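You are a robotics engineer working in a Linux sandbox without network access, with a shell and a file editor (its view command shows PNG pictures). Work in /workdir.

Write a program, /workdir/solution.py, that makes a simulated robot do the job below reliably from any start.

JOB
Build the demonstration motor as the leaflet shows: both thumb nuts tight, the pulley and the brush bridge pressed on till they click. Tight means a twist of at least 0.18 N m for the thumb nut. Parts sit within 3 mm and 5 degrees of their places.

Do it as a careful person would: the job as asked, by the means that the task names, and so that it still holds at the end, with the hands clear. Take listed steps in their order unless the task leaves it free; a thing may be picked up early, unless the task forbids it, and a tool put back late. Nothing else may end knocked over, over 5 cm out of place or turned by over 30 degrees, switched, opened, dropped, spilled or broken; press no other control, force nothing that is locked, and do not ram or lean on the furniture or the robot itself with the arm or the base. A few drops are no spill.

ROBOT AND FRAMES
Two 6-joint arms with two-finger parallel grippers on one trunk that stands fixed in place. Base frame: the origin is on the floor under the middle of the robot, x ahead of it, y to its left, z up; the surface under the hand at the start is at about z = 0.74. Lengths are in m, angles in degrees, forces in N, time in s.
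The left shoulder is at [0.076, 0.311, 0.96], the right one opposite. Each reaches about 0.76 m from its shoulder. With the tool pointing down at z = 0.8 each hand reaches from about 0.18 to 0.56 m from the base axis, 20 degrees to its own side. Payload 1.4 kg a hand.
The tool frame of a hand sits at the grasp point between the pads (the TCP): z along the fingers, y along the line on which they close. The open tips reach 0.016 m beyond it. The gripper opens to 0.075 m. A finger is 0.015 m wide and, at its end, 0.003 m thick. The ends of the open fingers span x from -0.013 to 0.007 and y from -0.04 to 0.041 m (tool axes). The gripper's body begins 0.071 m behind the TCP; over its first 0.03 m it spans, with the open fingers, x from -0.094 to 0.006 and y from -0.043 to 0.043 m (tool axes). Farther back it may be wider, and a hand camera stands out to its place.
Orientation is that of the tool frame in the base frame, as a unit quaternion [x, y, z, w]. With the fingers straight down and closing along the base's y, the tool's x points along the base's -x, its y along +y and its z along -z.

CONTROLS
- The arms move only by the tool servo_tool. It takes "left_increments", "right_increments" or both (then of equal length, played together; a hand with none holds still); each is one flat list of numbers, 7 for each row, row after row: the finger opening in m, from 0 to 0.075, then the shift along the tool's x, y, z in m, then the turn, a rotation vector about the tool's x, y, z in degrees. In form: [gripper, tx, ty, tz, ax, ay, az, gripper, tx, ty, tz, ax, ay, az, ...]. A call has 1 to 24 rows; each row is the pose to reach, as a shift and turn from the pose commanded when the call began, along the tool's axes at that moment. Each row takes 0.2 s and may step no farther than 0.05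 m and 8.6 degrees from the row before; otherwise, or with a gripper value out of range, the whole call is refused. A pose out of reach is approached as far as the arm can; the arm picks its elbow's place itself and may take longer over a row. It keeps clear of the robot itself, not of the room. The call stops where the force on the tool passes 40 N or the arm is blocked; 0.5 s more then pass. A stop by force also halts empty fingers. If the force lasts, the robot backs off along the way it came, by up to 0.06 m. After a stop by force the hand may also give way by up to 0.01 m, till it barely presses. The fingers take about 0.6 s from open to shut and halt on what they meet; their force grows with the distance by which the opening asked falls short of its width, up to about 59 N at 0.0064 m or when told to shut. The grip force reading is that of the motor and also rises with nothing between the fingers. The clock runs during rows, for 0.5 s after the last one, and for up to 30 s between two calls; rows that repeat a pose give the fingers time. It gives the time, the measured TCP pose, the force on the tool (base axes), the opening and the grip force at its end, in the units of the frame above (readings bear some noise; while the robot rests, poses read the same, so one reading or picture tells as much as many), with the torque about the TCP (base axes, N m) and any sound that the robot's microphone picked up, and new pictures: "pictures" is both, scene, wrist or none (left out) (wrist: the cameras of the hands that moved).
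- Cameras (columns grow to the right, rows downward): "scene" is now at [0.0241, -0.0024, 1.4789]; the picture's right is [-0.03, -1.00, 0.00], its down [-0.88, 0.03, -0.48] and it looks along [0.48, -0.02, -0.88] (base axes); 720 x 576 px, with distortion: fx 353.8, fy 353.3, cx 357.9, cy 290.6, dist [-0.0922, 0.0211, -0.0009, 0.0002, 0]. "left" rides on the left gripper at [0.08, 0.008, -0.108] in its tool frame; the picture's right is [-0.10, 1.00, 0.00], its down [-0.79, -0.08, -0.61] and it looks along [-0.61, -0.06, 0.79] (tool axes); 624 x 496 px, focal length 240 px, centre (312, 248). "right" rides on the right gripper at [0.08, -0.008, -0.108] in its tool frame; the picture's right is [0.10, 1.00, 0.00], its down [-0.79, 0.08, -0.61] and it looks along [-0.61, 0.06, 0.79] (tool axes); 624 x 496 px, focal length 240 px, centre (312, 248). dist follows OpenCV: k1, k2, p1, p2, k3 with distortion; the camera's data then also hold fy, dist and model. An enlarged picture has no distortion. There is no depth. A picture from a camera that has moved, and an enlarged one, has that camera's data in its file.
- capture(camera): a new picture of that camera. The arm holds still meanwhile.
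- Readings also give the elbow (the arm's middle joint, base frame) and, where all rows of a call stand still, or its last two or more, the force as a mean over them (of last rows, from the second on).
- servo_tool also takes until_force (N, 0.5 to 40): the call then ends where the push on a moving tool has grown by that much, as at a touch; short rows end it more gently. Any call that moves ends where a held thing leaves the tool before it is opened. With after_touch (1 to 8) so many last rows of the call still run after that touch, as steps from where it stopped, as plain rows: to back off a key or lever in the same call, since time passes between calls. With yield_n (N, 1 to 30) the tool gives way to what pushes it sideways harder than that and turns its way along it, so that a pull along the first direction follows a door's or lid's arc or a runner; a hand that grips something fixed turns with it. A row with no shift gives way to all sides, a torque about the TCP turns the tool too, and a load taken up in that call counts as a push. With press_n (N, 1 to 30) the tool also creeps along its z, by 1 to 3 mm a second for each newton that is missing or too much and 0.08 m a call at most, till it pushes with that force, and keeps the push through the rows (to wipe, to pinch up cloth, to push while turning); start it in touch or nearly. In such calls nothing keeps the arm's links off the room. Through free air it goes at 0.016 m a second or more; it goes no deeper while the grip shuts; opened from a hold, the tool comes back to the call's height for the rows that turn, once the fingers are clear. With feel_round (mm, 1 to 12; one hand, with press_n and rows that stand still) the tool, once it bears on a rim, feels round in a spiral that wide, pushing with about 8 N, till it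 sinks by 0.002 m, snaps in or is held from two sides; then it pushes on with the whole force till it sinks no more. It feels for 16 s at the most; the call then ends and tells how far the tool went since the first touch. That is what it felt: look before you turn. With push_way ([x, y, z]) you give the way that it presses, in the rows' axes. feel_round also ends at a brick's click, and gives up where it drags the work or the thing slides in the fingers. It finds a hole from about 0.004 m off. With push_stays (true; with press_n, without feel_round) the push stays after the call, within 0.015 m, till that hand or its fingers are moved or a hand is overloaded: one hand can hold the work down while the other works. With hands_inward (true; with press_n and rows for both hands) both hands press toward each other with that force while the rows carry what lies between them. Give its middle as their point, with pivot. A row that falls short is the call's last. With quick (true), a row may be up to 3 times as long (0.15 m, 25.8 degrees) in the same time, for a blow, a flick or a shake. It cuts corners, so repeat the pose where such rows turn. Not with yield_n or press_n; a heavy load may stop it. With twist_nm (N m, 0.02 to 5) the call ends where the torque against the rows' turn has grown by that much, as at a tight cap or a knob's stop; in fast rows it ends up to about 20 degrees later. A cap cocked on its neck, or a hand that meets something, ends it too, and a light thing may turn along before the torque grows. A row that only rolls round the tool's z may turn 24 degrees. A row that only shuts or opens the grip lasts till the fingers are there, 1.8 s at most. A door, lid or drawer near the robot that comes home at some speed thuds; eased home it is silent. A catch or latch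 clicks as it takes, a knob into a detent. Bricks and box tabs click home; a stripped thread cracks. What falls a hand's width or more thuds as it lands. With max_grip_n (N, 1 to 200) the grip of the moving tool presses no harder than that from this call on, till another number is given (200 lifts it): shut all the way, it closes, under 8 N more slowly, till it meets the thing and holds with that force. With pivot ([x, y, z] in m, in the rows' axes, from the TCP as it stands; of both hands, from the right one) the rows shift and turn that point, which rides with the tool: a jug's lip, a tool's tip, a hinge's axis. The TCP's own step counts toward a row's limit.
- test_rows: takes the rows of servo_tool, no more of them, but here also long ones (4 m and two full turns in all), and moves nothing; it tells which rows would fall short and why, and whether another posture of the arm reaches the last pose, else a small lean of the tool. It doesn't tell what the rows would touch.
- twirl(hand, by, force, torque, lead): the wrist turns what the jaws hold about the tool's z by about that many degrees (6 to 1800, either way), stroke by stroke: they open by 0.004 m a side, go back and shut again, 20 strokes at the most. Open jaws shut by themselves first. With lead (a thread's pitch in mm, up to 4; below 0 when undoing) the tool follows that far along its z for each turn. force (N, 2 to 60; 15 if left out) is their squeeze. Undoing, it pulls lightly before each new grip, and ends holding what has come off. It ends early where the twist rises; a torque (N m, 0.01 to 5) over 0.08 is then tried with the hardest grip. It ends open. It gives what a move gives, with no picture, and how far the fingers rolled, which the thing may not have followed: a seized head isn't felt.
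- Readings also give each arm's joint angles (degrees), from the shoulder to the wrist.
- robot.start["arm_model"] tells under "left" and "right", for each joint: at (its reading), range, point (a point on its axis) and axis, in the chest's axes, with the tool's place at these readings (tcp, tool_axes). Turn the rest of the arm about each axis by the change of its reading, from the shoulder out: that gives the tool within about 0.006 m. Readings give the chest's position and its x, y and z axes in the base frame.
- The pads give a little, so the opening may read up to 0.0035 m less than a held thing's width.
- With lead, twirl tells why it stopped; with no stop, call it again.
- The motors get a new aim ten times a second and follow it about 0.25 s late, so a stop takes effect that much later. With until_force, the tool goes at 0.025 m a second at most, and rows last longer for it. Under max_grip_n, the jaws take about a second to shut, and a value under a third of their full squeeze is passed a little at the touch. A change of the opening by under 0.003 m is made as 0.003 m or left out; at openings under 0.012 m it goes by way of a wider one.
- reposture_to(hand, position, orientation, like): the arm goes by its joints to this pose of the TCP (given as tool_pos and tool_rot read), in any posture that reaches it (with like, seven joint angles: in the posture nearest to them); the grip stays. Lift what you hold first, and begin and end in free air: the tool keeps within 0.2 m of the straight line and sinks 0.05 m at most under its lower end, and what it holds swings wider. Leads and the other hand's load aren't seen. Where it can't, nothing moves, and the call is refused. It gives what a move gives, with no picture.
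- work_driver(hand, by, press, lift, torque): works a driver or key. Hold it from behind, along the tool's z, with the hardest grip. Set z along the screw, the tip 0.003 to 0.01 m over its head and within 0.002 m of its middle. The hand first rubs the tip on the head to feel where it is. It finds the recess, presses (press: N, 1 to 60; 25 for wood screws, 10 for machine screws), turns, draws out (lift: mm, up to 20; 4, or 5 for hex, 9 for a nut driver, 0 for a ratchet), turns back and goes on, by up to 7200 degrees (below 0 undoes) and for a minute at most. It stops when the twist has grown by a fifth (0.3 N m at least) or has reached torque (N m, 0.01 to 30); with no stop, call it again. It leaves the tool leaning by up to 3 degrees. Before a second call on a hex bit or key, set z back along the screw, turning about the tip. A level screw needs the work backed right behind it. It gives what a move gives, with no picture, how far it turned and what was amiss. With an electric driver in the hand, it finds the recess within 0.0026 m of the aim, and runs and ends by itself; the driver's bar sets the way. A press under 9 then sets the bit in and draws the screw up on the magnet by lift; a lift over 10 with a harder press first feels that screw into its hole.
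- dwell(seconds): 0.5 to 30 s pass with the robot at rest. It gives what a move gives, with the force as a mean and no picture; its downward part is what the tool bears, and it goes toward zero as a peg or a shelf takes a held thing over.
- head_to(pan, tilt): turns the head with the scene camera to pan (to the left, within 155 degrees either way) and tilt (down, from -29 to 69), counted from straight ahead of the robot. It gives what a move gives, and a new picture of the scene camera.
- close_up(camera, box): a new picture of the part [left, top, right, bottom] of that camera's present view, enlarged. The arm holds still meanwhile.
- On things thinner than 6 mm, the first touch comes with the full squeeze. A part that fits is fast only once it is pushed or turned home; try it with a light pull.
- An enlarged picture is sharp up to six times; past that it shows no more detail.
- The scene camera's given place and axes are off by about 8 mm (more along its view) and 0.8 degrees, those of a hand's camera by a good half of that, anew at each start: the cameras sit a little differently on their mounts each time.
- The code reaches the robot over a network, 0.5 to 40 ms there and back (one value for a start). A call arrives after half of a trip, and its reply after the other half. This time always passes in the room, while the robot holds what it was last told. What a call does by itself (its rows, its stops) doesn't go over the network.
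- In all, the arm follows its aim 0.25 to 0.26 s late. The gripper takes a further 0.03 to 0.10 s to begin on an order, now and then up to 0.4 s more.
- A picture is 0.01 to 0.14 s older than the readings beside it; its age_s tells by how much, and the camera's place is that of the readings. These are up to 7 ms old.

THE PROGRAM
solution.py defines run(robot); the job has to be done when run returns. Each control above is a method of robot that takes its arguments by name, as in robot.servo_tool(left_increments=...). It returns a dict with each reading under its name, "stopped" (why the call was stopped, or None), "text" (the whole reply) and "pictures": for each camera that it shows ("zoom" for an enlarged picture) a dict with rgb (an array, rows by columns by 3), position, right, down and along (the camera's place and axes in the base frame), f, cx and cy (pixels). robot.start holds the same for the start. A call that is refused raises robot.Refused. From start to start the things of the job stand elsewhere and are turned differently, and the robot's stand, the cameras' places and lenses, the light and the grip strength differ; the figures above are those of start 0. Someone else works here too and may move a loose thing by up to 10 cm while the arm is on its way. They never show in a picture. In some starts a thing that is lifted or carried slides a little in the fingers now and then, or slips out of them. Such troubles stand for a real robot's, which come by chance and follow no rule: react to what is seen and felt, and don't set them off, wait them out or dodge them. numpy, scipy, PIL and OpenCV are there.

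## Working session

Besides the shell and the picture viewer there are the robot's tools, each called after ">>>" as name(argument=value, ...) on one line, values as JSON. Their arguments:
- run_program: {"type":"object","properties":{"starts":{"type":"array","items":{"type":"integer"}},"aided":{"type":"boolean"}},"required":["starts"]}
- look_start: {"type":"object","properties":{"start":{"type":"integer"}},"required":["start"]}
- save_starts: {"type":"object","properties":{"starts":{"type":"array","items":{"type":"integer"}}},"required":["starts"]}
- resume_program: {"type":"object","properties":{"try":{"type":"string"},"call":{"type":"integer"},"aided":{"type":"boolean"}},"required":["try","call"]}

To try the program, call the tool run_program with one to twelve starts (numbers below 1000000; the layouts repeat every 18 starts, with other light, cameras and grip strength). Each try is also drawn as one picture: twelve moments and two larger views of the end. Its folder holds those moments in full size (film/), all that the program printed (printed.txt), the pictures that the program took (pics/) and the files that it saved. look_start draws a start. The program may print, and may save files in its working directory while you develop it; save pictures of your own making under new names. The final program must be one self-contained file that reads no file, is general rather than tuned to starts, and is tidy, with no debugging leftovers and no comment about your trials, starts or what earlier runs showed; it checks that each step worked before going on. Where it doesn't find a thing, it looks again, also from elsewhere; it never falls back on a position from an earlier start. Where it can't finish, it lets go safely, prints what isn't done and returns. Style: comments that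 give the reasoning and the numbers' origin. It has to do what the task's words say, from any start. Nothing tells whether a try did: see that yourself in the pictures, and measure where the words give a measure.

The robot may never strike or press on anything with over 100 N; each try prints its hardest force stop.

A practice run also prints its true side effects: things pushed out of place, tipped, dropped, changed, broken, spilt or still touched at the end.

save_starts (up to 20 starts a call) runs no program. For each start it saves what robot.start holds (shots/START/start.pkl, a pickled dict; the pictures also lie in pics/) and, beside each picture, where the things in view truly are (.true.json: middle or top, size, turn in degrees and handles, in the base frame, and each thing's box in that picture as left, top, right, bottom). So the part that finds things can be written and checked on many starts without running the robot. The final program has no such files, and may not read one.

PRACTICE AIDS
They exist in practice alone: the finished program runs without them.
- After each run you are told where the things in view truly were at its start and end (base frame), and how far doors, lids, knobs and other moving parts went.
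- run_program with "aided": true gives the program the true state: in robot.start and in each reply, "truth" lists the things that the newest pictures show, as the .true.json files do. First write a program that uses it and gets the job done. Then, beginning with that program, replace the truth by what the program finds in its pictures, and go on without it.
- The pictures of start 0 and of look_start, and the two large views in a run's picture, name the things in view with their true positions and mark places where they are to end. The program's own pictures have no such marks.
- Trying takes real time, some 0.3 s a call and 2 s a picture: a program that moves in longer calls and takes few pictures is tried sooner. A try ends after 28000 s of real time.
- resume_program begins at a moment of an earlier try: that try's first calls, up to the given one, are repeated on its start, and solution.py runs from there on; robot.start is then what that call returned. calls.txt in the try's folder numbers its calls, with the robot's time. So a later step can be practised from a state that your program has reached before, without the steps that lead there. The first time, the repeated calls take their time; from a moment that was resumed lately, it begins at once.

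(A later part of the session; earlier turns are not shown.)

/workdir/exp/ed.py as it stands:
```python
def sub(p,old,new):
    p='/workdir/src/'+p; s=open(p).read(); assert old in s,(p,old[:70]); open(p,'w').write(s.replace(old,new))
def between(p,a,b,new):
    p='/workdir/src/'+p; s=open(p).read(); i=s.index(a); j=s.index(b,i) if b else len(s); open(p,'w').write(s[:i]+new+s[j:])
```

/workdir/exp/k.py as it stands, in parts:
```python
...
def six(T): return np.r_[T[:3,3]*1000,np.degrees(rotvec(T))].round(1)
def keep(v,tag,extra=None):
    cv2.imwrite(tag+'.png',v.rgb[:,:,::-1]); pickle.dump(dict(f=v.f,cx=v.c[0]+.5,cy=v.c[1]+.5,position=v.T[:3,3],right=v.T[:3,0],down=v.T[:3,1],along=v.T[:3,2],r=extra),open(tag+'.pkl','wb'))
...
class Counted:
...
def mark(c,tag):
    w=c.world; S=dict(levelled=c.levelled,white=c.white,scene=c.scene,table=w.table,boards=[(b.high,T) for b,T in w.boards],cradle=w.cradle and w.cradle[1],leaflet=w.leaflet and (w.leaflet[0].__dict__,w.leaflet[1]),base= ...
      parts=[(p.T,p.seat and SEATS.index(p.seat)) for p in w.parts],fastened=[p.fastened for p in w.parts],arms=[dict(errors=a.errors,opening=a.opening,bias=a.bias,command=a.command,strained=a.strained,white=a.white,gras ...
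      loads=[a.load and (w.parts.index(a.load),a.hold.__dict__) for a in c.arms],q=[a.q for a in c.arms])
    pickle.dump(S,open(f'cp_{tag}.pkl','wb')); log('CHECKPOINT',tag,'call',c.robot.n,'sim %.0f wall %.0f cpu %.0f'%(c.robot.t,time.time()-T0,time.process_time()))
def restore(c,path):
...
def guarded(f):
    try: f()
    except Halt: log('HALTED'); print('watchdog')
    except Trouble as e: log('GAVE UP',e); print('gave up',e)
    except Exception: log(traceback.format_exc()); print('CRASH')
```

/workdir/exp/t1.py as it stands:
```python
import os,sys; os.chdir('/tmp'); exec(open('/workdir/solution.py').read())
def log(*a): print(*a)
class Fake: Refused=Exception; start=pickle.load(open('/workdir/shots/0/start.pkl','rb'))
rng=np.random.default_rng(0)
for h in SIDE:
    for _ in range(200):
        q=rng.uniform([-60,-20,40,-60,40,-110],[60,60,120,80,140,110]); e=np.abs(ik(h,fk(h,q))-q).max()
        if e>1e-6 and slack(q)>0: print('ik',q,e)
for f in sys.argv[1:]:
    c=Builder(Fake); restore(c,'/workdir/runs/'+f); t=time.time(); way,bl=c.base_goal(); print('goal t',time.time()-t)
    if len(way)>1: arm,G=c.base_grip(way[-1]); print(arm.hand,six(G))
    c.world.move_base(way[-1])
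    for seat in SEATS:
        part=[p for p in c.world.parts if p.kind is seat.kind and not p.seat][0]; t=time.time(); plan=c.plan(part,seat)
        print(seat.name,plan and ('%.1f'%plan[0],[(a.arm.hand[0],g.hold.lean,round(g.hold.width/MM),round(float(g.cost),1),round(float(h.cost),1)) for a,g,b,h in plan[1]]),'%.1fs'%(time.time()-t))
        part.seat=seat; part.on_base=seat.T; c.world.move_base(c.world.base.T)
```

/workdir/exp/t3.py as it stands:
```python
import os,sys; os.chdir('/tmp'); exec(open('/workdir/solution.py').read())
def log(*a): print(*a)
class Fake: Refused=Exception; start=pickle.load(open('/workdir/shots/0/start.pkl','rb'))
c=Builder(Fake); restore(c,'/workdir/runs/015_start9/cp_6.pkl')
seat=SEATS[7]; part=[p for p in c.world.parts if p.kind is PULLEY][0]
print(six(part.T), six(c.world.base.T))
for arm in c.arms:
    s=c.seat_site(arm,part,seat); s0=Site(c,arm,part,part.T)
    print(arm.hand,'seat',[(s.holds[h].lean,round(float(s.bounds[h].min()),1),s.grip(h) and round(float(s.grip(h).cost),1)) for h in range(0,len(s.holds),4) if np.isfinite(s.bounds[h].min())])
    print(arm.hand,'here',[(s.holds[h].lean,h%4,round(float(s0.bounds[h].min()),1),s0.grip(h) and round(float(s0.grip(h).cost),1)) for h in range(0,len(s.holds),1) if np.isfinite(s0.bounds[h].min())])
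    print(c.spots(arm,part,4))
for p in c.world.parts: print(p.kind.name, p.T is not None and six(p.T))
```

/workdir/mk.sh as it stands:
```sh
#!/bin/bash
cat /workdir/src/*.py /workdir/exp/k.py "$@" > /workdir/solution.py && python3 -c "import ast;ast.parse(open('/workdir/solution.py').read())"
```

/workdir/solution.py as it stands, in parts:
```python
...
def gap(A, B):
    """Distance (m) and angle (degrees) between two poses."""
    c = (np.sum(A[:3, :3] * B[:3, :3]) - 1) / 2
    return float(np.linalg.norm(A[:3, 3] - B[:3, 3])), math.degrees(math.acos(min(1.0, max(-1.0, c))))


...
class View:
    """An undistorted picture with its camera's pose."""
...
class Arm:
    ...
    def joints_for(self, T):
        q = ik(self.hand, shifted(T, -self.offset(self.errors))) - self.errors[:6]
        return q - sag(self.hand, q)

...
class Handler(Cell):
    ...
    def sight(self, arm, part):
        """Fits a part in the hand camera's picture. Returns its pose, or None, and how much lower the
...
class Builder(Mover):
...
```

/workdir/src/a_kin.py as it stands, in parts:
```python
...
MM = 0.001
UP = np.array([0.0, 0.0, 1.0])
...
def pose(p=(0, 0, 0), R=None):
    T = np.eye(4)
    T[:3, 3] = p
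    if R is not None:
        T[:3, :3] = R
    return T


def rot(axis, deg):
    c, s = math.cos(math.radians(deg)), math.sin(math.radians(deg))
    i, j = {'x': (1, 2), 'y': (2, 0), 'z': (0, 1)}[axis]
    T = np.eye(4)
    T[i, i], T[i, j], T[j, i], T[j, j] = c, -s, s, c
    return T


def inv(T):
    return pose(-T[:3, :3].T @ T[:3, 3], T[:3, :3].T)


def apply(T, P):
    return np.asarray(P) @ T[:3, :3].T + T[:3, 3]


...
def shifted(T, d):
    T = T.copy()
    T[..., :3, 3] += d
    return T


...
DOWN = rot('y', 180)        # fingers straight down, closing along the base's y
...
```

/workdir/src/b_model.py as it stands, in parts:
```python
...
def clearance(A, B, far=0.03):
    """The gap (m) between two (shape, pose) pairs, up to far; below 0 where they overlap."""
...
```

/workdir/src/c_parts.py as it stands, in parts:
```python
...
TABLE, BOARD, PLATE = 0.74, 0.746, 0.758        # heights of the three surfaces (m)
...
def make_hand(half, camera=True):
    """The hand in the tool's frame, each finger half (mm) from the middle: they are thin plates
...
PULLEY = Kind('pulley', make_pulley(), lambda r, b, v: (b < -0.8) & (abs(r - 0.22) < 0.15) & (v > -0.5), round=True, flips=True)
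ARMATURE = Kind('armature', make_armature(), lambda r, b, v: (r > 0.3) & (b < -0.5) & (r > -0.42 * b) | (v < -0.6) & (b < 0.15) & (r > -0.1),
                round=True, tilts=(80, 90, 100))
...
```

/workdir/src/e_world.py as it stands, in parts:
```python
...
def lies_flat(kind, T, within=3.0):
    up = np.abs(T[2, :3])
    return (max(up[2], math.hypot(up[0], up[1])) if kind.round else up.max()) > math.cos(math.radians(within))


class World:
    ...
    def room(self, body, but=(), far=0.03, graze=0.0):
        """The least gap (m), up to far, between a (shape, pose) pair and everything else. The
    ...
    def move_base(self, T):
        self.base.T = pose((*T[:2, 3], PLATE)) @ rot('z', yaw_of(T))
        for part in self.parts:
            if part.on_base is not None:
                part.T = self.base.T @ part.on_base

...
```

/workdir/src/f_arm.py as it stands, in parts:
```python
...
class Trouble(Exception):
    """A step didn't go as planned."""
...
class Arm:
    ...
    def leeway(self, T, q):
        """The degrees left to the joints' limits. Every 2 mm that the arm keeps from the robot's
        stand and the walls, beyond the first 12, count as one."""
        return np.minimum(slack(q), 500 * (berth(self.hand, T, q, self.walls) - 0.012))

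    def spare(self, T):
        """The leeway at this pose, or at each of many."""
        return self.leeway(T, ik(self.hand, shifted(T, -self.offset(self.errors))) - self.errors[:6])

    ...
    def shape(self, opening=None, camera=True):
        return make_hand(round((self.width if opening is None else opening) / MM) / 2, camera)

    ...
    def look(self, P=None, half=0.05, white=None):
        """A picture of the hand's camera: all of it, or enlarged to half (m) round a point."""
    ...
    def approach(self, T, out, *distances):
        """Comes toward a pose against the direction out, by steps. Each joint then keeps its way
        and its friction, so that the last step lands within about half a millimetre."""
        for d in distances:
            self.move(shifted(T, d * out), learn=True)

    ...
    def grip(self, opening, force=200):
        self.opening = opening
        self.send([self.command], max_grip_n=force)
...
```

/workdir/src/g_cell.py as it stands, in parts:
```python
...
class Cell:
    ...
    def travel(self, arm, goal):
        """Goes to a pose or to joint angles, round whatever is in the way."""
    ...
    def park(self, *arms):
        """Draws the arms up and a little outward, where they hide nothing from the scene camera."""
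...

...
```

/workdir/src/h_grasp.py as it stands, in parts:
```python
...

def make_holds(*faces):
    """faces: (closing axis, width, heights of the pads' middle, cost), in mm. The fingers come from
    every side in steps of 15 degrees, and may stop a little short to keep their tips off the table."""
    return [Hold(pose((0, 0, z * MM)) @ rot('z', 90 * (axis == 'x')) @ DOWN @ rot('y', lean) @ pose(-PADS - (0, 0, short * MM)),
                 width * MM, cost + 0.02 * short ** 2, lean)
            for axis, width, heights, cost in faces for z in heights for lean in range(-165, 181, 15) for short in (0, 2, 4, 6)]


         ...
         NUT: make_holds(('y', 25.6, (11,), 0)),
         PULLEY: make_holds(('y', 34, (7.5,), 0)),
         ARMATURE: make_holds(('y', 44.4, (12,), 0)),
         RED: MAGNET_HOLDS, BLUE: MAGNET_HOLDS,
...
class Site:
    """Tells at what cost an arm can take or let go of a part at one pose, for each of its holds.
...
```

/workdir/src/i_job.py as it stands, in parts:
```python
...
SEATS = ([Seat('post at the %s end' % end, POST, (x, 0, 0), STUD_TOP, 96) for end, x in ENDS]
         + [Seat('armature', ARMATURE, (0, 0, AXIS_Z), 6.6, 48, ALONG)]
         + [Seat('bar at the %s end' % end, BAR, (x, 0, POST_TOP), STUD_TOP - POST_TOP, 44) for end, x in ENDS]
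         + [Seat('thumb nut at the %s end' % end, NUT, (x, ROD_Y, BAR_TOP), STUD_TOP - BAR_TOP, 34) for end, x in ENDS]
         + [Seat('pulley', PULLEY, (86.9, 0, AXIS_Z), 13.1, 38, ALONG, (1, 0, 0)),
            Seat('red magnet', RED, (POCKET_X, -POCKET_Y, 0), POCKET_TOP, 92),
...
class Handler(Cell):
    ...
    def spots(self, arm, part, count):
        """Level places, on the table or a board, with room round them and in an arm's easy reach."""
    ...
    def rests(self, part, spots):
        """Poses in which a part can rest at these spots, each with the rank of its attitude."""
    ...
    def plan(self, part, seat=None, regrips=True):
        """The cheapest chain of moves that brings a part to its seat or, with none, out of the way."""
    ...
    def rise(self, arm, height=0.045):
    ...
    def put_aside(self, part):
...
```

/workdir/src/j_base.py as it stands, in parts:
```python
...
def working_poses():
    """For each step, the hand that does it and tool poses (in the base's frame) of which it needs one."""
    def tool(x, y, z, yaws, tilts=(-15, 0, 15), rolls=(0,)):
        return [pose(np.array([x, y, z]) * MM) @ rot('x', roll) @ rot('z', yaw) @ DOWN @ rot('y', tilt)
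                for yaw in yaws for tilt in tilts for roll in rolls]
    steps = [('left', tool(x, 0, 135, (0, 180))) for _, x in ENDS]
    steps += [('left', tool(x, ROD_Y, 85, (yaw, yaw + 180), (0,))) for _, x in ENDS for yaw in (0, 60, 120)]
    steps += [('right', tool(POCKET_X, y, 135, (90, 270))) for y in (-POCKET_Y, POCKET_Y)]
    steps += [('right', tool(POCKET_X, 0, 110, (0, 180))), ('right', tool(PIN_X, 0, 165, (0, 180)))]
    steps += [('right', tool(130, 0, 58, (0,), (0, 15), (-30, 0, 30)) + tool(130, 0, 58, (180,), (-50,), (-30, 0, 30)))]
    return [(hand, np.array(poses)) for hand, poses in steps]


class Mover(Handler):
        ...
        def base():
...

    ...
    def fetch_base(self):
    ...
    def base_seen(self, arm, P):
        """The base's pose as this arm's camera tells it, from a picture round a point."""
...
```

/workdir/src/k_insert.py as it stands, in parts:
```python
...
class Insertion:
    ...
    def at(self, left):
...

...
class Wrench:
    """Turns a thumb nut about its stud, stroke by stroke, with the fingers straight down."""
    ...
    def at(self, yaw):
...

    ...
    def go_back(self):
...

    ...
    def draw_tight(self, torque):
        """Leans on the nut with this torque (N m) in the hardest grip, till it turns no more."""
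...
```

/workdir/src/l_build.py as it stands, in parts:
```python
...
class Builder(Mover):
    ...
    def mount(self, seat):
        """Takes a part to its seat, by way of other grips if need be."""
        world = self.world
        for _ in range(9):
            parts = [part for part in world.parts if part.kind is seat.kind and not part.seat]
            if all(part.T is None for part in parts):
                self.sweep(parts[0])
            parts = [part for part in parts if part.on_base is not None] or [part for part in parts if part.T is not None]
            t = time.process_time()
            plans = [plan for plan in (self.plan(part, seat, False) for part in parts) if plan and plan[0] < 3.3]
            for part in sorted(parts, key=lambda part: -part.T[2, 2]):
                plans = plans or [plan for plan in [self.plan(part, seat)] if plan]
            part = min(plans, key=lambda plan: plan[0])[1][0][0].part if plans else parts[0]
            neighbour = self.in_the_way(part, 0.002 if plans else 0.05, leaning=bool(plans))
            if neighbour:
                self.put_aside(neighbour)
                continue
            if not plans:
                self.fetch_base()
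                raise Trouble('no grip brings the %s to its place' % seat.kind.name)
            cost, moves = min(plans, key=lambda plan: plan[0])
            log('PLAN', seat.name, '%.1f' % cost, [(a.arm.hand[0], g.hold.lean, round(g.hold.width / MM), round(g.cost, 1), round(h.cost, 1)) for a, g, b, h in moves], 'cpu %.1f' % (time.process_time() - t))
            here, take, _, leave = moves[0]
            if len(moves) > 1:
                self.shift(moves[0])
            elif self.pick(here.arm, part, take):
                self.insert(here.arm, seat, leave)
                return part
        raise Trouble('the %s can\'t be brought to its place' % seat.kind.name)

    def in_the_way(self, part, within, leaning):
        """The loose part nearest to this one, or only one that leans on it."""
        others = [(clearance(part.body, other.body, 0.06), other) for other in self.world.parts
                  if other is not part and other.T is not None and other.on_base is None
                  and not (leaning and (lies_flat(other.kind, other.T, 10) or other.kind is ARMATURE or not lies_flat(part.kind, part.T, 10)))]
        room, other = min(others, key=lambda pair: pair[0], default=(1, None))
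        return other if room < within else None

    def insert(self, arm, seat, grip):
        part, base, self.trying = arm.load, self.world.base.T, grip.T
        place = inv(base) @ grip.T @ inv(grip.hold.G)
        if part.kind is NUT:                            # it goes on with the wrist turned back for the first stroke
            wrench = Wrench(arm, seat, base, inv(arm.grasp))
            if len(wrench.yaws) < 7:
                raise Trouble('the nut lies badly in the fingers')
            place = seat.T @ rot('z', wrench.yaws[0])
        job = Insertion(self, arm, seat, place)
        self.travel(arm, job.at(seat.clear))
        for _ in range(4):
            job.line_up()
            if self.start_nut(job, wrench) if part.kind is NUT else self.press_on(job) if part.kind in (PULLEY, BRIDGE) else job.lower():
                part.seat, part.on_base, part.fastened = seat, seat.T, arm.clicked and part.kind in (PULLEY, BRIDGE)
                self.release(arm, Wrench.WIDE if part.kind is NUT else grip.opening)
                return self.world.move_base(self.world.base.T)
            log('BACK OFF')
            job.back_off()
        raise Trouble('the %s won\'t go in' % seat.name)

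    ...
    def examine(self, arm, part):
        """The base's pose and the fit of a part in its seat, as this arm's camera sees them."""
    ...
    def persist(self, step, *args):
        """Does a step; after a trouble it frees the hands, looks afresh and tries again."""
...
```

```bash
cd /workdir; cat >> exp/t3.py <<'E'
arm=c.arms[1]
for T,r in c.rests(part,c.spots(arm,part,4)):
    s=Site(c,arm,part,T); hs=[h for h in range(len(s.holds)) if s.holds[h].lean in(-45,45,-30,30) and np.isfinite(s.bounds[h].min())]
    print('R',six(T)[:3],r,[(s.holds[h].lean,h%4,round(float(s.bounds[h].min()),1),s.grip(h) and round(float(s.grip(h).cost),1)) for h in hs if s.grip(h) or r])
s=Site(c,arm,part,part.T); h=[h for h in range(len(s.holds)) if s.holds[h].lean==-45][3]
for i in np.argsort(s.bounds[h])[:8]:
    G=s.poses[h,i]; hand=arm.shape(0.05); print(s.bounds[h,i],clearance((hand,G),part.body,0.004),c.world.room((hand,G),[part],0.008,0.007),apply(G,hand.corners)[:,2].min())
E
python3 exp/t3.py | grep -v '^left\|^right' | tail -38 | cut -c1-250
```

```text
nut [304.5 -77.5 823.6   0.    0.  -88.5]
nut [300.7  62.4 823.6   0.    0.  -88.5]
R [ 372.5 -500.   757. ] 0 [(45, 0, 0.4, 0.4), (45, 1, 0.4, 0.4), (45, 2, 0.4, 0.4), (45, 3, 0.4, 0.4)]
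R [ 373.5 -503.7  757. ] 0 [(45, 0, 0.6, 0.6), (45, 1, 0.6, 0.6), (45, 2, 0.6, 0.6), (45, 3, 0.6, 0.6)]
R [ 376.2 -506.5  757. ] 0 [(-45, 3, 0.4, 1.9), (45, 0, 0.9, 0.9), (45, 1, 0.9, 0.9), (45, 2, 0.9, 0.9), (45, 3, 1.0, 1.0)]
R [ 380.  -507.5  757. ] 0 [(45, 0, 0.4, 0.4), (45, 1, 0.4, 0.4), (45, 2, 0.4, 0.4), (45, 3, 0.4, 0.4)]
R [ 383.7 -506.5  757. ] 0 [(45, 1, 0.4, 1.5), (45, 2, 0.4, 1.1), (45, 3, 0.4, 0.6)]
R [ 386.5 -503.7  757. ] 0 [(45, 0, 0.4, 0.4), (45, 1, 0.4, 0.4), (45, 2, 0.4, 0.4), (45, 3, 0.4, 0.4)]
R [ 380. -500.  740.] 1 [(-30, 3, 0.2, 0.2), (30, 2, 0.2, 0.5), (30, 3, 0.2, 0.2)]
R [ 312.5 -560.   757. ] 0 [(45, 0, 1.0, 1.0), (45, 1, 1.0, 1.0), (45, 2, 1.0, 1.0), (45, 3, 1.0, 1.0)]
R [ 313.5 -563.8  757. ] 0 []
R [ 316.2 -566.5  757. ] 0 [(45, 0, 0.5, 0.7), (45, 1, 0.5, 0.8), (45, 2, 0.5, 0.7), (45, 3, 0.4, 0.8)]
R [ 320.  -567.5  757. ] 0 []
R [ 323.7 -566.5  757. ] 0 [(45, 0, 0.5, 0.5), (45, 1, 0.5, 0.5), (45, 2, 0.5, 0.5), (45, 3, 0.5, 0.5)]
R [ 326.5 -563.8  757. ] 0 [(45, 0, 1.0, 1.1), (45, 1, 1.0, 1.0), (45, 2, 1.1, 1.1), (45, 3, 1.1, 1.1)]
R [ 320. -560.  740.] 1 [(-30, 3, 0.2, 0.2), (30, 2, 0.2, 0.2), (30, 3, 0.2, 0.2)]
R [ 252.5 -600.   757. ] 0 [(45, 2, 2.7, 3.3), (45, 3, 2.6, 3.0)]
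R [ 253.5 -603.8  757. ] 0 [(-45, 3, 1.7, 1.7)]
R [ 256.3 -606.5  757. ] 0 [(-45, 3, 0.9, 0.9), (45, 0, 1.9, 2.0), (45, 1, 1.8, 1.8), (45, 2, 1.7, 1.7), (45, 3, 1.6, 1.6)]
R [ 260.  -607.5  757. ] 0 [(45, 0, 1.0, 1.0), (45, 1, 0.9, 0.9), (45, 2, 0.8, 0.8), (45, 3, 0.8, 0.8)]
R [ 263.8 -606.5  757. ] 0 [(45, 0, 1.9, 2.0), (45, 1, 1.8, 1.8), (45, 2, 1.7, 1.7), (45, 3, 1.6, 1.6)]
R [ 266.5 -603.8  757. ] 0 [(45, 2, 2.0, 2.0), (45, 3, 2.0, 2.0)]
R [ 260. -600.  740.] 1 []
R [ 432.5 -400.   763. ] 0 [(45, 0, 0.4, 0.4), (45, 1, 0.4, 0.4), (45, 2, 0.4, 0.4), (45, 3, 0.4, 0.4)]
R [ 433.5 -403.7  763. ] 0 [(45, 0, 0.4, 0.4), (45, 1, 0.4, 0.4), (45, 2, 0.4, 0.4), (45, 3, 0.4, 0.4)]
R [ 436.2 -406.5  763. ] 0 [(-45, 3, 0.4, 0.4), (45, 0, 0.4, 0.4), (45, 1, 0.4, 0.4), (45, 2, 0.4, 0.4), (45, 3, 0.4, 0.4)]
R [ 440.  -407.5  763. ] 0 [(45, 1, 0.4, 1.7), (45, 2, 0.4, 1.1), (45, 3, 0.4, 0.7)]
R [ 443.7 -406.5  763. ] 0 []
R [ 446.5 -403.7  763. ] 0 [(45, 0, 0.4, 0.4), (45, 1, 0.4, 0.4), (45, 2, 0.4, 0.4), (45, 3, 0.4, 0.4)]
R [ 440. -400.  746.] 1 [(-30, 3, 0.2, 0.2), (30, 2, 0.2, 0.2), (30, 3, 0.2, 0.2)]
0.4488618470040555 0.004 -0.006753492172867359 0.7472218242220371
0.44888812757200114 0.004 -0.0033235302386779297 0.7472272230673335
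inf 0.004 -0.0047019553235438105 0.7470724827934373
inf 0.004 0.0019073248993474873 0.7470464011867677
inf 0.004 0.008 0.7470686960359417
inf 0.004 0.005606085983439844 0.7471079487767929
inf 0.004 0.008 0.7470368366589843
inf 0.004 0.008 0.7470444410168496
```

```bash
cd /workdir; cat > /tmp/e3.py <<'E'
import sys; sys.path.insert(0,'/workdir/exp')
from ed import *
sub('h_grasp.py','def make_holds(*faces):','def make_holds(*faces, leans=range(-165, 181, 15)):')
sub('h_grasp.py',"for z in heights for lean in range(-165, 181, 15) for short","for z in heights for lean in leans for short")
sub('h_grasp.py',"""         PULLEY: make_holds(('y', 34, (7.5,), 0)),
""","""         # To stand the pulley on edge, the hand must lean about 45 degrees at both ends and just clears the table.
         PULLEY: make_holds(('y', 34, (7.5,), 0)) + make_holds(('y', 34, (9.5,), 0.1), leans=(-48, -45, -38, 38)),
""")
sub('j_base.py',"tool(130, 0, 58, (0,), (0, 15), (-30, 0, 30))","tool(130, 0, 58, (0,), rolls=(-30, 0, 30))")
between('l_build.py',"            part = min(plans, key=lambda plan: plan[0])[1][0][0].part if plans","            cost, moves",'''            part = min(plans, key=lambda plan: plan[0])[1][0][0].part if plans else parts[0]
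            neighbour = self.leaning_on(part) if plans else self.hindering(part, seat)
            if neighbour:
                self.put_aside(neighbour)
                continue
            if not plans:
                self.fetch_base()
                raise Trouble('no grip brings the %s to its place' % seat.kind.name)
''')
between('l_build.py',"    def in_the_way(self","    def insert(",'''    def loose(self, but):
        return [part for part in self.world.parts if part is not but and part.T is not None and part.on_base is None]

    def leaning_on(self, part):
        for other in self.loose(part) if lies_flat(part.kind, part.T, 10) else ():
            if other.kind is not ARMATURE and not lies_flat(other.kind, other.T, 10) and clearance(part.body, other.body) < 0.002:
                return other

    def hindering(self, part, seat):
        """A loose part without which there would be a plan, or else a close neighbour."""
        place = seat.kind.shape, self.world.base.T @ seat.T
        others = sorted(self.loose(part), key=lambda other: min(clearance(part.body, other.body, 0.2), 0.6 * clearance(place, other.body, 0.3)))
        for other in others[:4]:
            T, other.T = other.T, None
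            plan, other.T = self.plan(part, seat), T
            if plan:
                return other
        return next((other for other in others if clearance(part.body, other.body, 0.06) < 0.05), None)

''')
E
python3 /tmp/e3.py; ./mk.sh exp/full.py; sed -i 's/^        part=\[p for p in c.world.parts if p.kind is seat.kind and not p.seat\]\[0\]; /        part=[p for p in c.world.parts if p.kind is seat.kind and not p.seat][0]\n        if part.T is None: continue\n        /' exp/t1.py; python3 exp/t1.py 015_start{0,4,5,9,12,13}/cp_cal.pkl | sed 's/np.float64//g' | cut -c1-170 | grep 'GOAL\|^pulley\|None'
```

```text
GOAL [408. -39. 758.  -0.   0.  25.] [355.   0. 758.  -0.   0.  25.] ease -90 -> 17 []
pulley ('7.1', [('r', 38, 34, 0.4, 0.6), ('r', -105, 34, 0.1, 3.8)]) 1.1s
GOAL [440.  -9. 758.   0.  -0. 167.] [355.  45. 758.   0.   0. 167.] ease -90 -> 11 ['post']
pulley ('4.5', [('r', 38, 34, 0.3, 0.6), ('r', -90, 34, 0.0, 1.3)]) 0.9s
GOAL [406.  41. 758.   0.   0. -10.] [340.  15. 758.   0.   0. -10.] ease -20 -> 21 []
pulley ('4.5', [('r', -135, 34, 0.4, 0.9), ('r', -90, 34, 0.3, 0.9)]) 1.5s
GOAL [423. -53. 758.   0.  -0. -79.] [280.   0. 758.   0.   0. -89.] ease -90 -> 17 []
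pulley ('4.7', [('r', -48, 34, 0.5, 0.5), ('r', -120, 34, 0.2, 1.0)]) 2.0s
GOAL [ 512.   15.  758.   -0.   -0. -159.] [ 400.    0.  758.   -0.    0. -129.] ease -90 -> 8 []
pulley ('2.6', [('r', 38, 34, 0.3, 1.2)]) 0.0s
GOAL [ 395.  -21.  758.    0.   -0. -176.] [355.  45. 758.  -0.  -0. 174.] ease -43 -> 13 []
bar at the pulley end None 0.2s
```

```bash
cd /workdir; cat > exp/t4.py <<'E'
exec(open('/workdir/exp/dev.py').read())
w=World(); w.base.T=pose((0,0,PLATE))
for s in SEATS[:7]:
    p=[p for p in w.parts if p.kind is s.kind and not p.seat][0]; p.seat=s; p.on_base=s.T
w.move_base(w.base.T)
hand=make_hand(21)
for yaw,tilts in ((0,(-30,-15,0,15,30,45,60)),(180,(15,0,-15,-30,-45,-52,-60))):
  for tilt in tilts:
    print(yaw,tilt,[round(w.room((hand,pose((.0944,0,PLATE+.05))@rot('x',roll)@rot('z',yaw)@DOWN@rot('y',tilt)@pose((0,0,-0.008-0.002))),far=0.02)/MM,1) for roll in (-45,-30,-15,0,15,30,45)], (rot('z',yaw)@DOWN@rot('y',tilt))[:3,2].round(2))
E
python3 exp/t4.py | sed 's/np.float64//g; s/[()]//g'
```

```text
0 -30 [-0.9, -0.6, -1.0, -4.9, -5.0, -4.2, -1.2] [ 0.5   0.   -0.87]
0 -15 [3.3, 2.8, 1.8, -1.4, -1.7, -0.6, 2.3] [ 0.26  0.   -0.97]
0 0 [6.9, 8.4, 6.9, 4.8, 4.4, 4.3, 4.4] [ 0.  0. -1.]
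0 15 [6.3, 6.0, 5.8, 6.0, 5.8, 5.9, 4.4] [-0.26  0.   -0.97]
0 30 [5.3, 5.3, 4.7, 4.8, 4.7, 5.3, 3.8] [-0.5   0.   -0.87]
0 45 [4.5, 5.5, 4.5, 6.2, 4.5, 5.4, 2.2] [-0.71  0.   -0.71]
0 60 [0.9, 4.1, 5.3, 5.5, 5.3, 4.1, 0.9] [-0.87  0.   -0.5 ]
180 15 [-5.6, -4.5, -3.8, -5.3, -4.4, -4.8, -5.6] [ 0.26 -0.   -0.97]
180 0 [-2.8, -1.9, -2.4, -5.6, -5.2, -5.2, -3.2] [-0.  0. -1.]
180 -15 [0.5, 0.5, -0.3, -4.0, -4.5, -3.1, 0.0] [-0.26  0.   -0.97]
180 -30 [4.7, 4.7, 3.2, 1.1, 0.4, 1.9, 3.4] [-0.5   0.   -0.87]
180 -45 [7.6, 7.3, 7.3, 6.3, 5.4, 4.8, 3.9] [-0.71  0.   -0.71]
180 -52 [7.1, 7.1, 7.0, 7.7, 6.6, 5.0, 3.7] [-0.79  0.   -0.62]
180 -60 [7.0, 7.4, 7.0, 7.8, 7.0, 5.9, 3.6] [-0.87  0.   -0.5 ]
```

```bash
cd /workdir; cat > /tmp/e4.py <<'E'
import sys; sys.path.insert(0,'/workdir/exp')
from ed import *
sub('j_base.py',"tool(130, 0, 58, (0,), rolls=(-30, 0, 30)) + tool(130, 0, 58, (180,), (-50,), (-30, 0, 30))","tool(130, 0, 58, (0,), (0, 15), (-30, 0, 30)) + tool(135, 0, 55, (180,), (-40, -52), (-30, 0, 30))")
sub('f_arm.py',"Every 2 mm that","Every 1.25 mm that")
sub('f_arm.py',"500 * (berth","800 * (berth")
E
python3 /tmp/e4.py; ./mk.sh exp/full.py; python3 exp/t1.py 015_start{0,4,5,9,12,13}/cp_cal.pkl | sed 's/np.float64//g' | cut -c1-170 | grep 'GOAL\|^pulley\|None'
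cat > exp/x.py <<'E'
class X(Builder):
    def tighten(self, part):
        super().tighten(part)
def squeeze_test(c, part):
    arm=c.arms[1]; base=c.world.base.T
    opts=[base@pose((0.0815,-0.005,0.0575+0.016))@rot('z',yaw)@DOWN@rot('y',t) for yaw in (90,270) for t in (0,-15,15,-30,30)]
    for T in opts: log('  opt',round(float(arm.spare(T)),1),round(c.room(arm,T,0.056)/MM,1))
    T=max(opts,key=lambda T:min(arm.spare(T),15)+3000*min(c.room(arm,T,0.056),0.004))
    arm.grip(0.056); c.travel(arm,shifted(T,0.04*UP)); b=c.base_seen(arm,part.middle); T=b@inv(base)@T
    arm.approach(T,UP,0.025,0.015,0.007,0); log('  at',six(inv(T)@arm.T),arm.force); keep(arm.look(part.middle,0.05),'sq0')
    for f in (10,15,20,25,30,40,200):
        arm.clicked=False; w=arm.grip(0.0,f); log('  squeeze',f,w,arm.reply['right_finger_force'],arm.clicked,six(inv(T)@arm.T),arm.force)
        if arm.clicked: break
    keep(arm.look(part.middle,0.05),'sq1'); arm.grip(0.056); c.rise(arm); c.examine(arm,part)
def run(robot):
    c=X(Counted(robot)); restore(c,'/workdir/runs/015_start0/cp_4.pkl')
    def go():
        for i in (5,6):
            c.persist(c.fit_part,SEATS[i]); mark(c,str(i))
        c.persist(c.fit_part,SEATS[7]); mark(c,'7')
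        part=[p for p in c.world.parts if p.kind is PULLEY][0]
        if not part.fastened: squeeze_test(c,part)
        c.park(); mark(c,'7b')
        seat=SEATS[5]; arm=c.arms[0]; w=Wrench(arm,seat,c.world.base.T); arm.grip(w.WIDE)
        c.travel(arm,shifted(w.at(w.yaws[0]),0.035*UP)); w.base=c.base_seen(arm,w.at(0)[:3,3]); arm.approach(w.at(w.yaws[0]),UP,0.02,0.008,0)
        for tq in (0.36,0.5,0.7,0.9,1.2):
            if not w.draw_tight(tq): break
        w.go_back(); c.rise(arm); c.park()
    guarded(go)
E
./mk.sh exp/x.py
```

```text
GOAL [408. -39. 758.  -0.   0.  25.] [340.  45. 758.  -0.  -0.  -5.] ease -90 -> 20 []
pulley ('4.7', [('r', 38, 34, 0.4, 0.6), ('r', -90, 34, 0.0, 1.6)]) 1.2s
GOAL [440.  -9. 758.   0.  -0. 167.] [355.  30. 758.   0.   0. 167.] ease -90 -> 7 []
pulley ('4.0', [('r', 38, 34, 0.3, 0.6), ('r', -90, 34, 0.0, 0.9)]) 1.2s
GOAL [406.  41. 758.   0.   0. -10.] [340.  15. 758.   0.  -0.  -0.] ease -90 -> 25 []
pulley ('4.8', [('r', -135, 34, 0.2, 0.7), ('r', -90, 34, 0.3, 1.6)]) 1.8s
GOAL [423. -53. 758.   0.  -0. -79.] [280.   0. 758.   0.   0. -89.] ease -90 -> 17 []
pulley ('4.4', [('r', 38, 34, 0.3, 0.6), ('r', -120, 34, 0.2, 1.0)]) 2.0s
GOAL [ 512.   15.  758.   -0.   -0. -159.] [ 385.    0.  758.   -0.    0. -129.] ease -90 -> 15 []
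pulley ('3.6', [('r', 38, 34, 0.3, 2.1)]) 0.4s
GOAL [ 395.  -21.  758.    0.   -0. -176.] [ 355.   15.  758.   -0.   -0. -176.] ease -43 -> 7 []
bar at the pulley end None 0.2s
```

```bash
cd /workdir; cat > exp/t5.py <<'E'
import os,sys; os.chdir('/tmp'); exec(open('/workdir/solution.py').read())
def log(*a): print(*a)
class Fake: Refused=Exception; start=pickle.load(open('/workdir/shots/0/start.pkl','rb'))
def load(tag):
    d=pickle.load(open(tag+'.pkl','rb')); d['rgb']=cv2.imread(tag+'.png')[:,:,::-1].copy(); v=View(d); v.r=d.get('r'); return v
for run,cp,tag,h in (('015_start12','base','n002_sight',0),('015_start5','5','n087_sight',0),('015_start5','5','n086_sight',0),('015_start0','6','n065_sight',1),('015_start0','3','n037_sight',0)):
    c=Builder(Fake); restore(c,f'/workdir/runs/{run}/cp_{cp}.pkl'); v=load(f'/workdir/runs/{run}/{tag}'); arm=c.arms[h]
    arm.q=arm.joints_for(v.T@inv(arm.mount)); arm.look=lambda *a:v
    part=min((p for p in c.world.parts if p.kind.name==v.r['name'] and p.T is not None),key=lambda p:gap(p.T,v.r['things'][0])[0])
    t=time.time(); T,drop=c.sight(arm,part); print(T is not None and six(T),drop,time.time()-t)
E
python3 exp/t5.py
```

```text
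n001_sight post 0.91 0.002 [ 0.7  0.6 -0. ] [-1.3 -0.1 -2.8]
[622.5 340.8 753.9 116.9 -20.4 116.3] 0.009222418455887447 0.14217782020568848
n002_sight nut 0.90 0.002 [-0.4 -3.3  2.6] [-8.1  2.4 -2.7]
[509.6 435.3 745.4 -25.  -36.4 -80.2] 0.004204283383878347 0.7718732357025146
n003_sight nut 0.90 0.002 [ 0.2  1.1 -0.9] [-6.8  4.8 -1.2]
[510.2 437.7 745.1 -29.8 -30.4 -78. ] 0.002620525978491715 0.6893985271453857
n004_sight pulley 0.94 0.002 [ 0.1  0.9 -0. ] [-2.1  0.1  0.7]
[ 558.6 -209.3  740.2   -0.2    0.5    0.5] 0.0012824813305445364 0.11793279647827148
n005_sight bar 0.95 0.009 [ 0.2  0.4 -0.2] [-3.5  2.9  3.9]
[563.8 263.4 746.1  -0.4  -0.4 -38.9] 0.005068061984263341 0.1464536190032959
```

>>> resume_program(try="015_start0", call=260)

```text
start 0: the program ran to its end; ended at 618 s after 166 calls; force stops 1, the hardest at 40 N; side effects: dm nut is still touched; dm cap is still touched; picture: runs/016_start0/film.png
truly, at the start (base frame, m): motor base middle [0.413, -0.038, 0.785], turned 25.0 degrees; bearing post middle [0.325, 0.225, 0.773], turned 40.0 degrees; bearing bar middle [0.572, 0.262, 0.752], turned 141.0 degrees; bearing post middle [0.532, 0.169, 0.773], turned 141.0 degrees; bearing bar middle [0.453, 0.199, 0.752], turned -51.0 degrees; armature middle [0.327, -0.321, 0.776], turned 1.0 degrees; red magnet middle [0.403, -0.223, 0.781], turned -59.0 degrees; blue magnet middle [0.392, -0.351, 0.781], turned 8.0 degrees; thumb nut middle [0.457, 0.347, 0.753], turned 64.0 degrees; thumb nut middle [0.381, 0.19, 0.753], turned -25.0 degrees; pulley middle [0.566, -0.208, 0.747], turned 11.0 degrees; brush bridge middle [0.528, -0.424, 0.752], turned -51.0 degrees; armature board middle [0.397, -0.32, 0.759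], turned -89.0 degrees; bearing board middle [0.443, 0.26, 0.743], turned -93.0 degrees
truly, at the end (base frame, m): motor base middle [0.349, 0.042, 0.785], turned -4.0 degrees; bearing post middle [0.279, 0.047, 0.785], turned -4.0 degrees; bearing bar middle [0.419, 0.038, 0.818], turned 177.0 degrees; bearing post middle [0.419, 0.038, 0.785], turned 176.0 degrees; bearing bar middle [0.28, 0.046, 0.818], turned -4.0 degrees; armature middle [0.357, 0.042, 0.808], turned -94.0 degrees; red magnet middle [0.403, -0.223, 0.781], turned -59.0 degrees; blue magnet middle [0.392, -0.351, 0.781], turned 8.0 degrees; thumb nut middle [0.281, 0.063, 0.831], turned 61.0 degrees; thumb nut middle [0.381, 0.19, 0.753], turned -25.0 degrees; pulley middle [0.566, -0.208, 0.747], turned 11.0 degrees; brush bridge middle [0.528, -0.424, 0.752], turned -51.0 degrees; bearing board middle [0.443, 0.26, 0.743], turned -93.0 degrees; armature board middle [0.397, -0.32, 0.759], turned -89.0 degrees
Trying again: the left arm was stopped: stopped in row 3 (left hand): the force on the tool passed its limit at 40 N (the readings are from after the stop); the commanded pose is now the measured one
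Trying again: the left arm was stopped: stopped in row 7 (left hand): the torque grew by the amount asked; the commanded pose is now the measured one
Trying again: the left arm was stopped: stopped in row 3 (left hand): the torque grew by the amount asked; the commanded pose is now the measured one
Trying again: the left arm was stopped: stopped in row 3 (left hand): the torque grew by the amount asked; the commanded pose is now the measured one
Trying again: the left arm was stopped: stopped in row 3 (left hand): the torque grew by the amount asked; the commanded pose is now the measured one
Trying again: the left arm was stopped: stopped in row 3 (left hand): the torque grew by the amount asked; the commanded pose is now the measured one
Trying again: the left arm was stopped: stopped in row 3 (left hand): the torque grew by the amount asked; the commanded pose is now the measured one
gave up the left arm was stopped: stopped in row 3 (left hand): the torque grew by the amount asked; the commanded pose is now the measured one
```

```bash
cd /workdir; ./lg 016_start0 . 90 | cut -c1-190 | grep -v SAYS
```

```text
PLAN thumb nut at the commutator end 1.0 [('l', 0, 26, (0.0), (0.0))] cpu 0.1
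n001_sight nut 0.91 0.009 [-0. 1.9 0. ] [-5.4 1.9 6.3]
pick left nut lean 0 w 24.6/25.6 [ 0. -0.1 -0. -0.1 0. -0. ] drop 4.0 [0.62 0.02 0.79]
n002_held nut 0.83 64 [-0.5 -0.1 0.1 0.2 0. -2.7]
n003_held nut 0.92 64 [-0.1 0. 0.1 0.1 0.1 -0.8]
n004_base 0.87 357 [-0.3 -4.1 -0.1 -0.3 0.2 -0.2]
n005_held nut 0.91 63 [ 0. 0. -0. -0.2 0. -0.3]
n006_base 0.85 331 [ 0.8 1.5 -0.5 -0.2 0.3 0.4]
lined [-0.3 0.5 12.7 0.1 0. -0.1]
 feed 0 [-0.2 -0.2 8.5 0. -0. -0.1] [0.2 0.6 0.2]
 feed 0 [0.3 0.3 6.2 0.1 0. 0. ] [0.2 1.4 4. ]
 on stud [0.3 0.2 6.2 0.1 0. 0. ] [0.1 0.5 3.2]
RESYNC left [ 0.1 -1.4 0.6 -2.3 0.6 1. ] [ 0.7 -0.4 3.6]
 turn 0.7 [ 0.3 0.7 -0.2 -0.2 -0.2 0. ] [ 0.7 -0.4 3.6] [-0.21 0.03 0.01] w 24.2 None
 pull 0.7 [ 2.2 -1.7 -7.8]
RESYNC left [-0.1 1. -1.2 2.7 0. -1. ] [-0.2 -0.2 -0.2]
RESYNC left [ 0.2 0.9 0.7 2.5 -1.6 -0.1] [-1.2 1.6 0. ]
n007_base 0.85 356 [ 1.4 1.9 -0.5 -0.3 0.2 0.3]
n008_seated nut 0.96 75 [-0. 0.1 5.9] [ 0.3 0.2 -1.7]
RESYNC left [-0.2 -0.5 -0.1 -3.2 1.2 0.2] [-0.3 0.1 3.7]
CHECKPOINT nut_5 call 35 sim 378 wall 466 cpu 3
 turn 0.7 [ -3.9 -6.6 -15.9 -0.2 0.1 0. ] [-3.8 2. 14.6] [-0.06 0.09 0.06] w 0.0 None
RESYNC left [ 0.6 3.4 1.2 -4.2 1. 1.3] [-0.06 0.01 0.26]
STOPPED left stopped in row 3 (left hand): the force on the tool passed its limit at 40 N (the readings are from after the stop); the commanded pose is now the measured one
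 turn -203.2 [-5. -2.8 2.3 0.3 -1. 0. ] [ 0.6 -0.4 1.5] [-0.03 -0.01 0. ] w 48.4 stopped in row 3 (left hand): the force on the tool passed its limit at 40 N (the readings are from after the
TROUBLE the left arm was stopped: stopped in row 3 (left hand): the force on the tool passed its limit at 40 N (the readings are from after the stop); the commanded pose is now the measured 
base 0.86 [ 1.9 3.2 -0.1 -0. -0.1 0.6]
n009_base 0.85 342 [-1.7 -2.4 -0.8 -0. 0.2 -0.6]
n010_seated nut 0.96 75 [0.1 0.2 5.4] [0.1 0.1 0.6]
CHECKPOINT nut_5 call 52 sim 409 wall 513 cpu 4
 turn 0.5 [ 1.9 0.6 1.6 -0.1 0.3 -0. ] [0.2 0.7 0.9] [-0.12 -0.05 0.05] w 23.8 None
 turn -0.7 [ 0.7 -0.3 -0.2 0.1 0.1 -0. ] [ 0.9 -0.6 -1.1] [-0.01 0.05 0.01] w 48.0 None
 turn 0.2 [ 3. 0.6 0.2 -0.5 0.8 -0. ] [ 1.6 -0.9 -0.1] [-0.01 0.04 0.03] w 25.4 None
RESYNC left [ 0.3 -1. 0.3 -2.1 -0.5 -1.2] [ 1.4 -0.5 0. ]
 turn -0.6 [ 0.8 -0.5 -0.3 -0.1 0.2 -0. ] [ 1.4 -0.5 0. ] [-0.01 -0.03 -0.04] w 48.4 None
 turn 1.9 [ 2.3 0.8 -1.3 -1. 0.2 -0. ] [-0.7 -0.4 0.7] [-0.04 0.01 0.08] w 23.8 None
 turn 1.3 [ -1.9 -11. -4.8 3.1 -0. -0. ] [ 0.4 -0.4 0.6] [ 0.04 0.01 -0.01] w 48.0 None
 turn 2.0 [ 2.1 0.9 -3. -1.1 0.2 -0. ] [-0.7 0. 0.4] [-0.02 0.04 0.03] w 25.0 None
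RESYNC left [-0.2 0.2 0.3 2.4 1.4 0.7] [-0.7 -0.3 0.3]
 turn 1.1 [ -1.6 -10.9 -4.8 2.9 -0.2 -0. ] [-0.7 -0.3 0.3] [-0.02 -0.04 -0.03] w 48.0 None
RESYNC left [ 0.2 0.1 -0.8 -1.2 -2.2 0.9] [ 2.2 -0.2 0.4]
 turn 0.8 [ 0.6 0.2 -2.3 -1.1 -0.2 -0. ] [ 2.2 -0.2 0.4] [-0.04 0.01 -0.01] w 25.0 None
 turn -0.6 [-0.4 -9.5 -7.8 2.8 -0.6 -0. ] [ 0.4 -0.6 -0.3] [ 0.02 -0.02 -0.01] w 48.0 None
 turn 0.1 [ 2.8 0.7 -7.1 -0.8 0.7 -0. ] [ 0.1 -0.2 1.4] [-0.06 0.1 0.04] w 23.8 None
RESYNC left [ 0.1 0.4 1.2 0.5 1.3 -1.1] [ 0.1 -0.5 -0.4]
 turn -0.9 [-0.9 -8.9 -8.2 2.4 -0.5 -0. ] [ 0.1 -0.5 -0.4] [ 0.02 0.05 -0.05] w 47.6 None
 turn 1.4 [ 1.1 0.8 -6.1 -1.2 0.3 -0. ] [ 0.6 -1.2 2.4] [0.01 0.01 0.06] w 25.4 None
RESYNC left [ 0.1 -0.4 -0.5 -2.9 -0.2 -0.7] [ 1.7 -1.6 -0.3]
 turn 0.4 [ 1.2 0.3 -1.6 0.2 0.6 0. ] [ 1.7 -1.6 -0.3] [ 0. 0.01 -0.01] w 48.4 None
RESYNC left [-0.2 0.6 -0.2 2.8 -0.2 0.9] [ 0.76 -1.03 -0.12]
 turn 0.9 [ 3.5 1. -2.4 -0.6 0.4 -0. ] [ 1.8 0.1 -0.2] [-0.03 0.04 0.03] w 25.0 None
```

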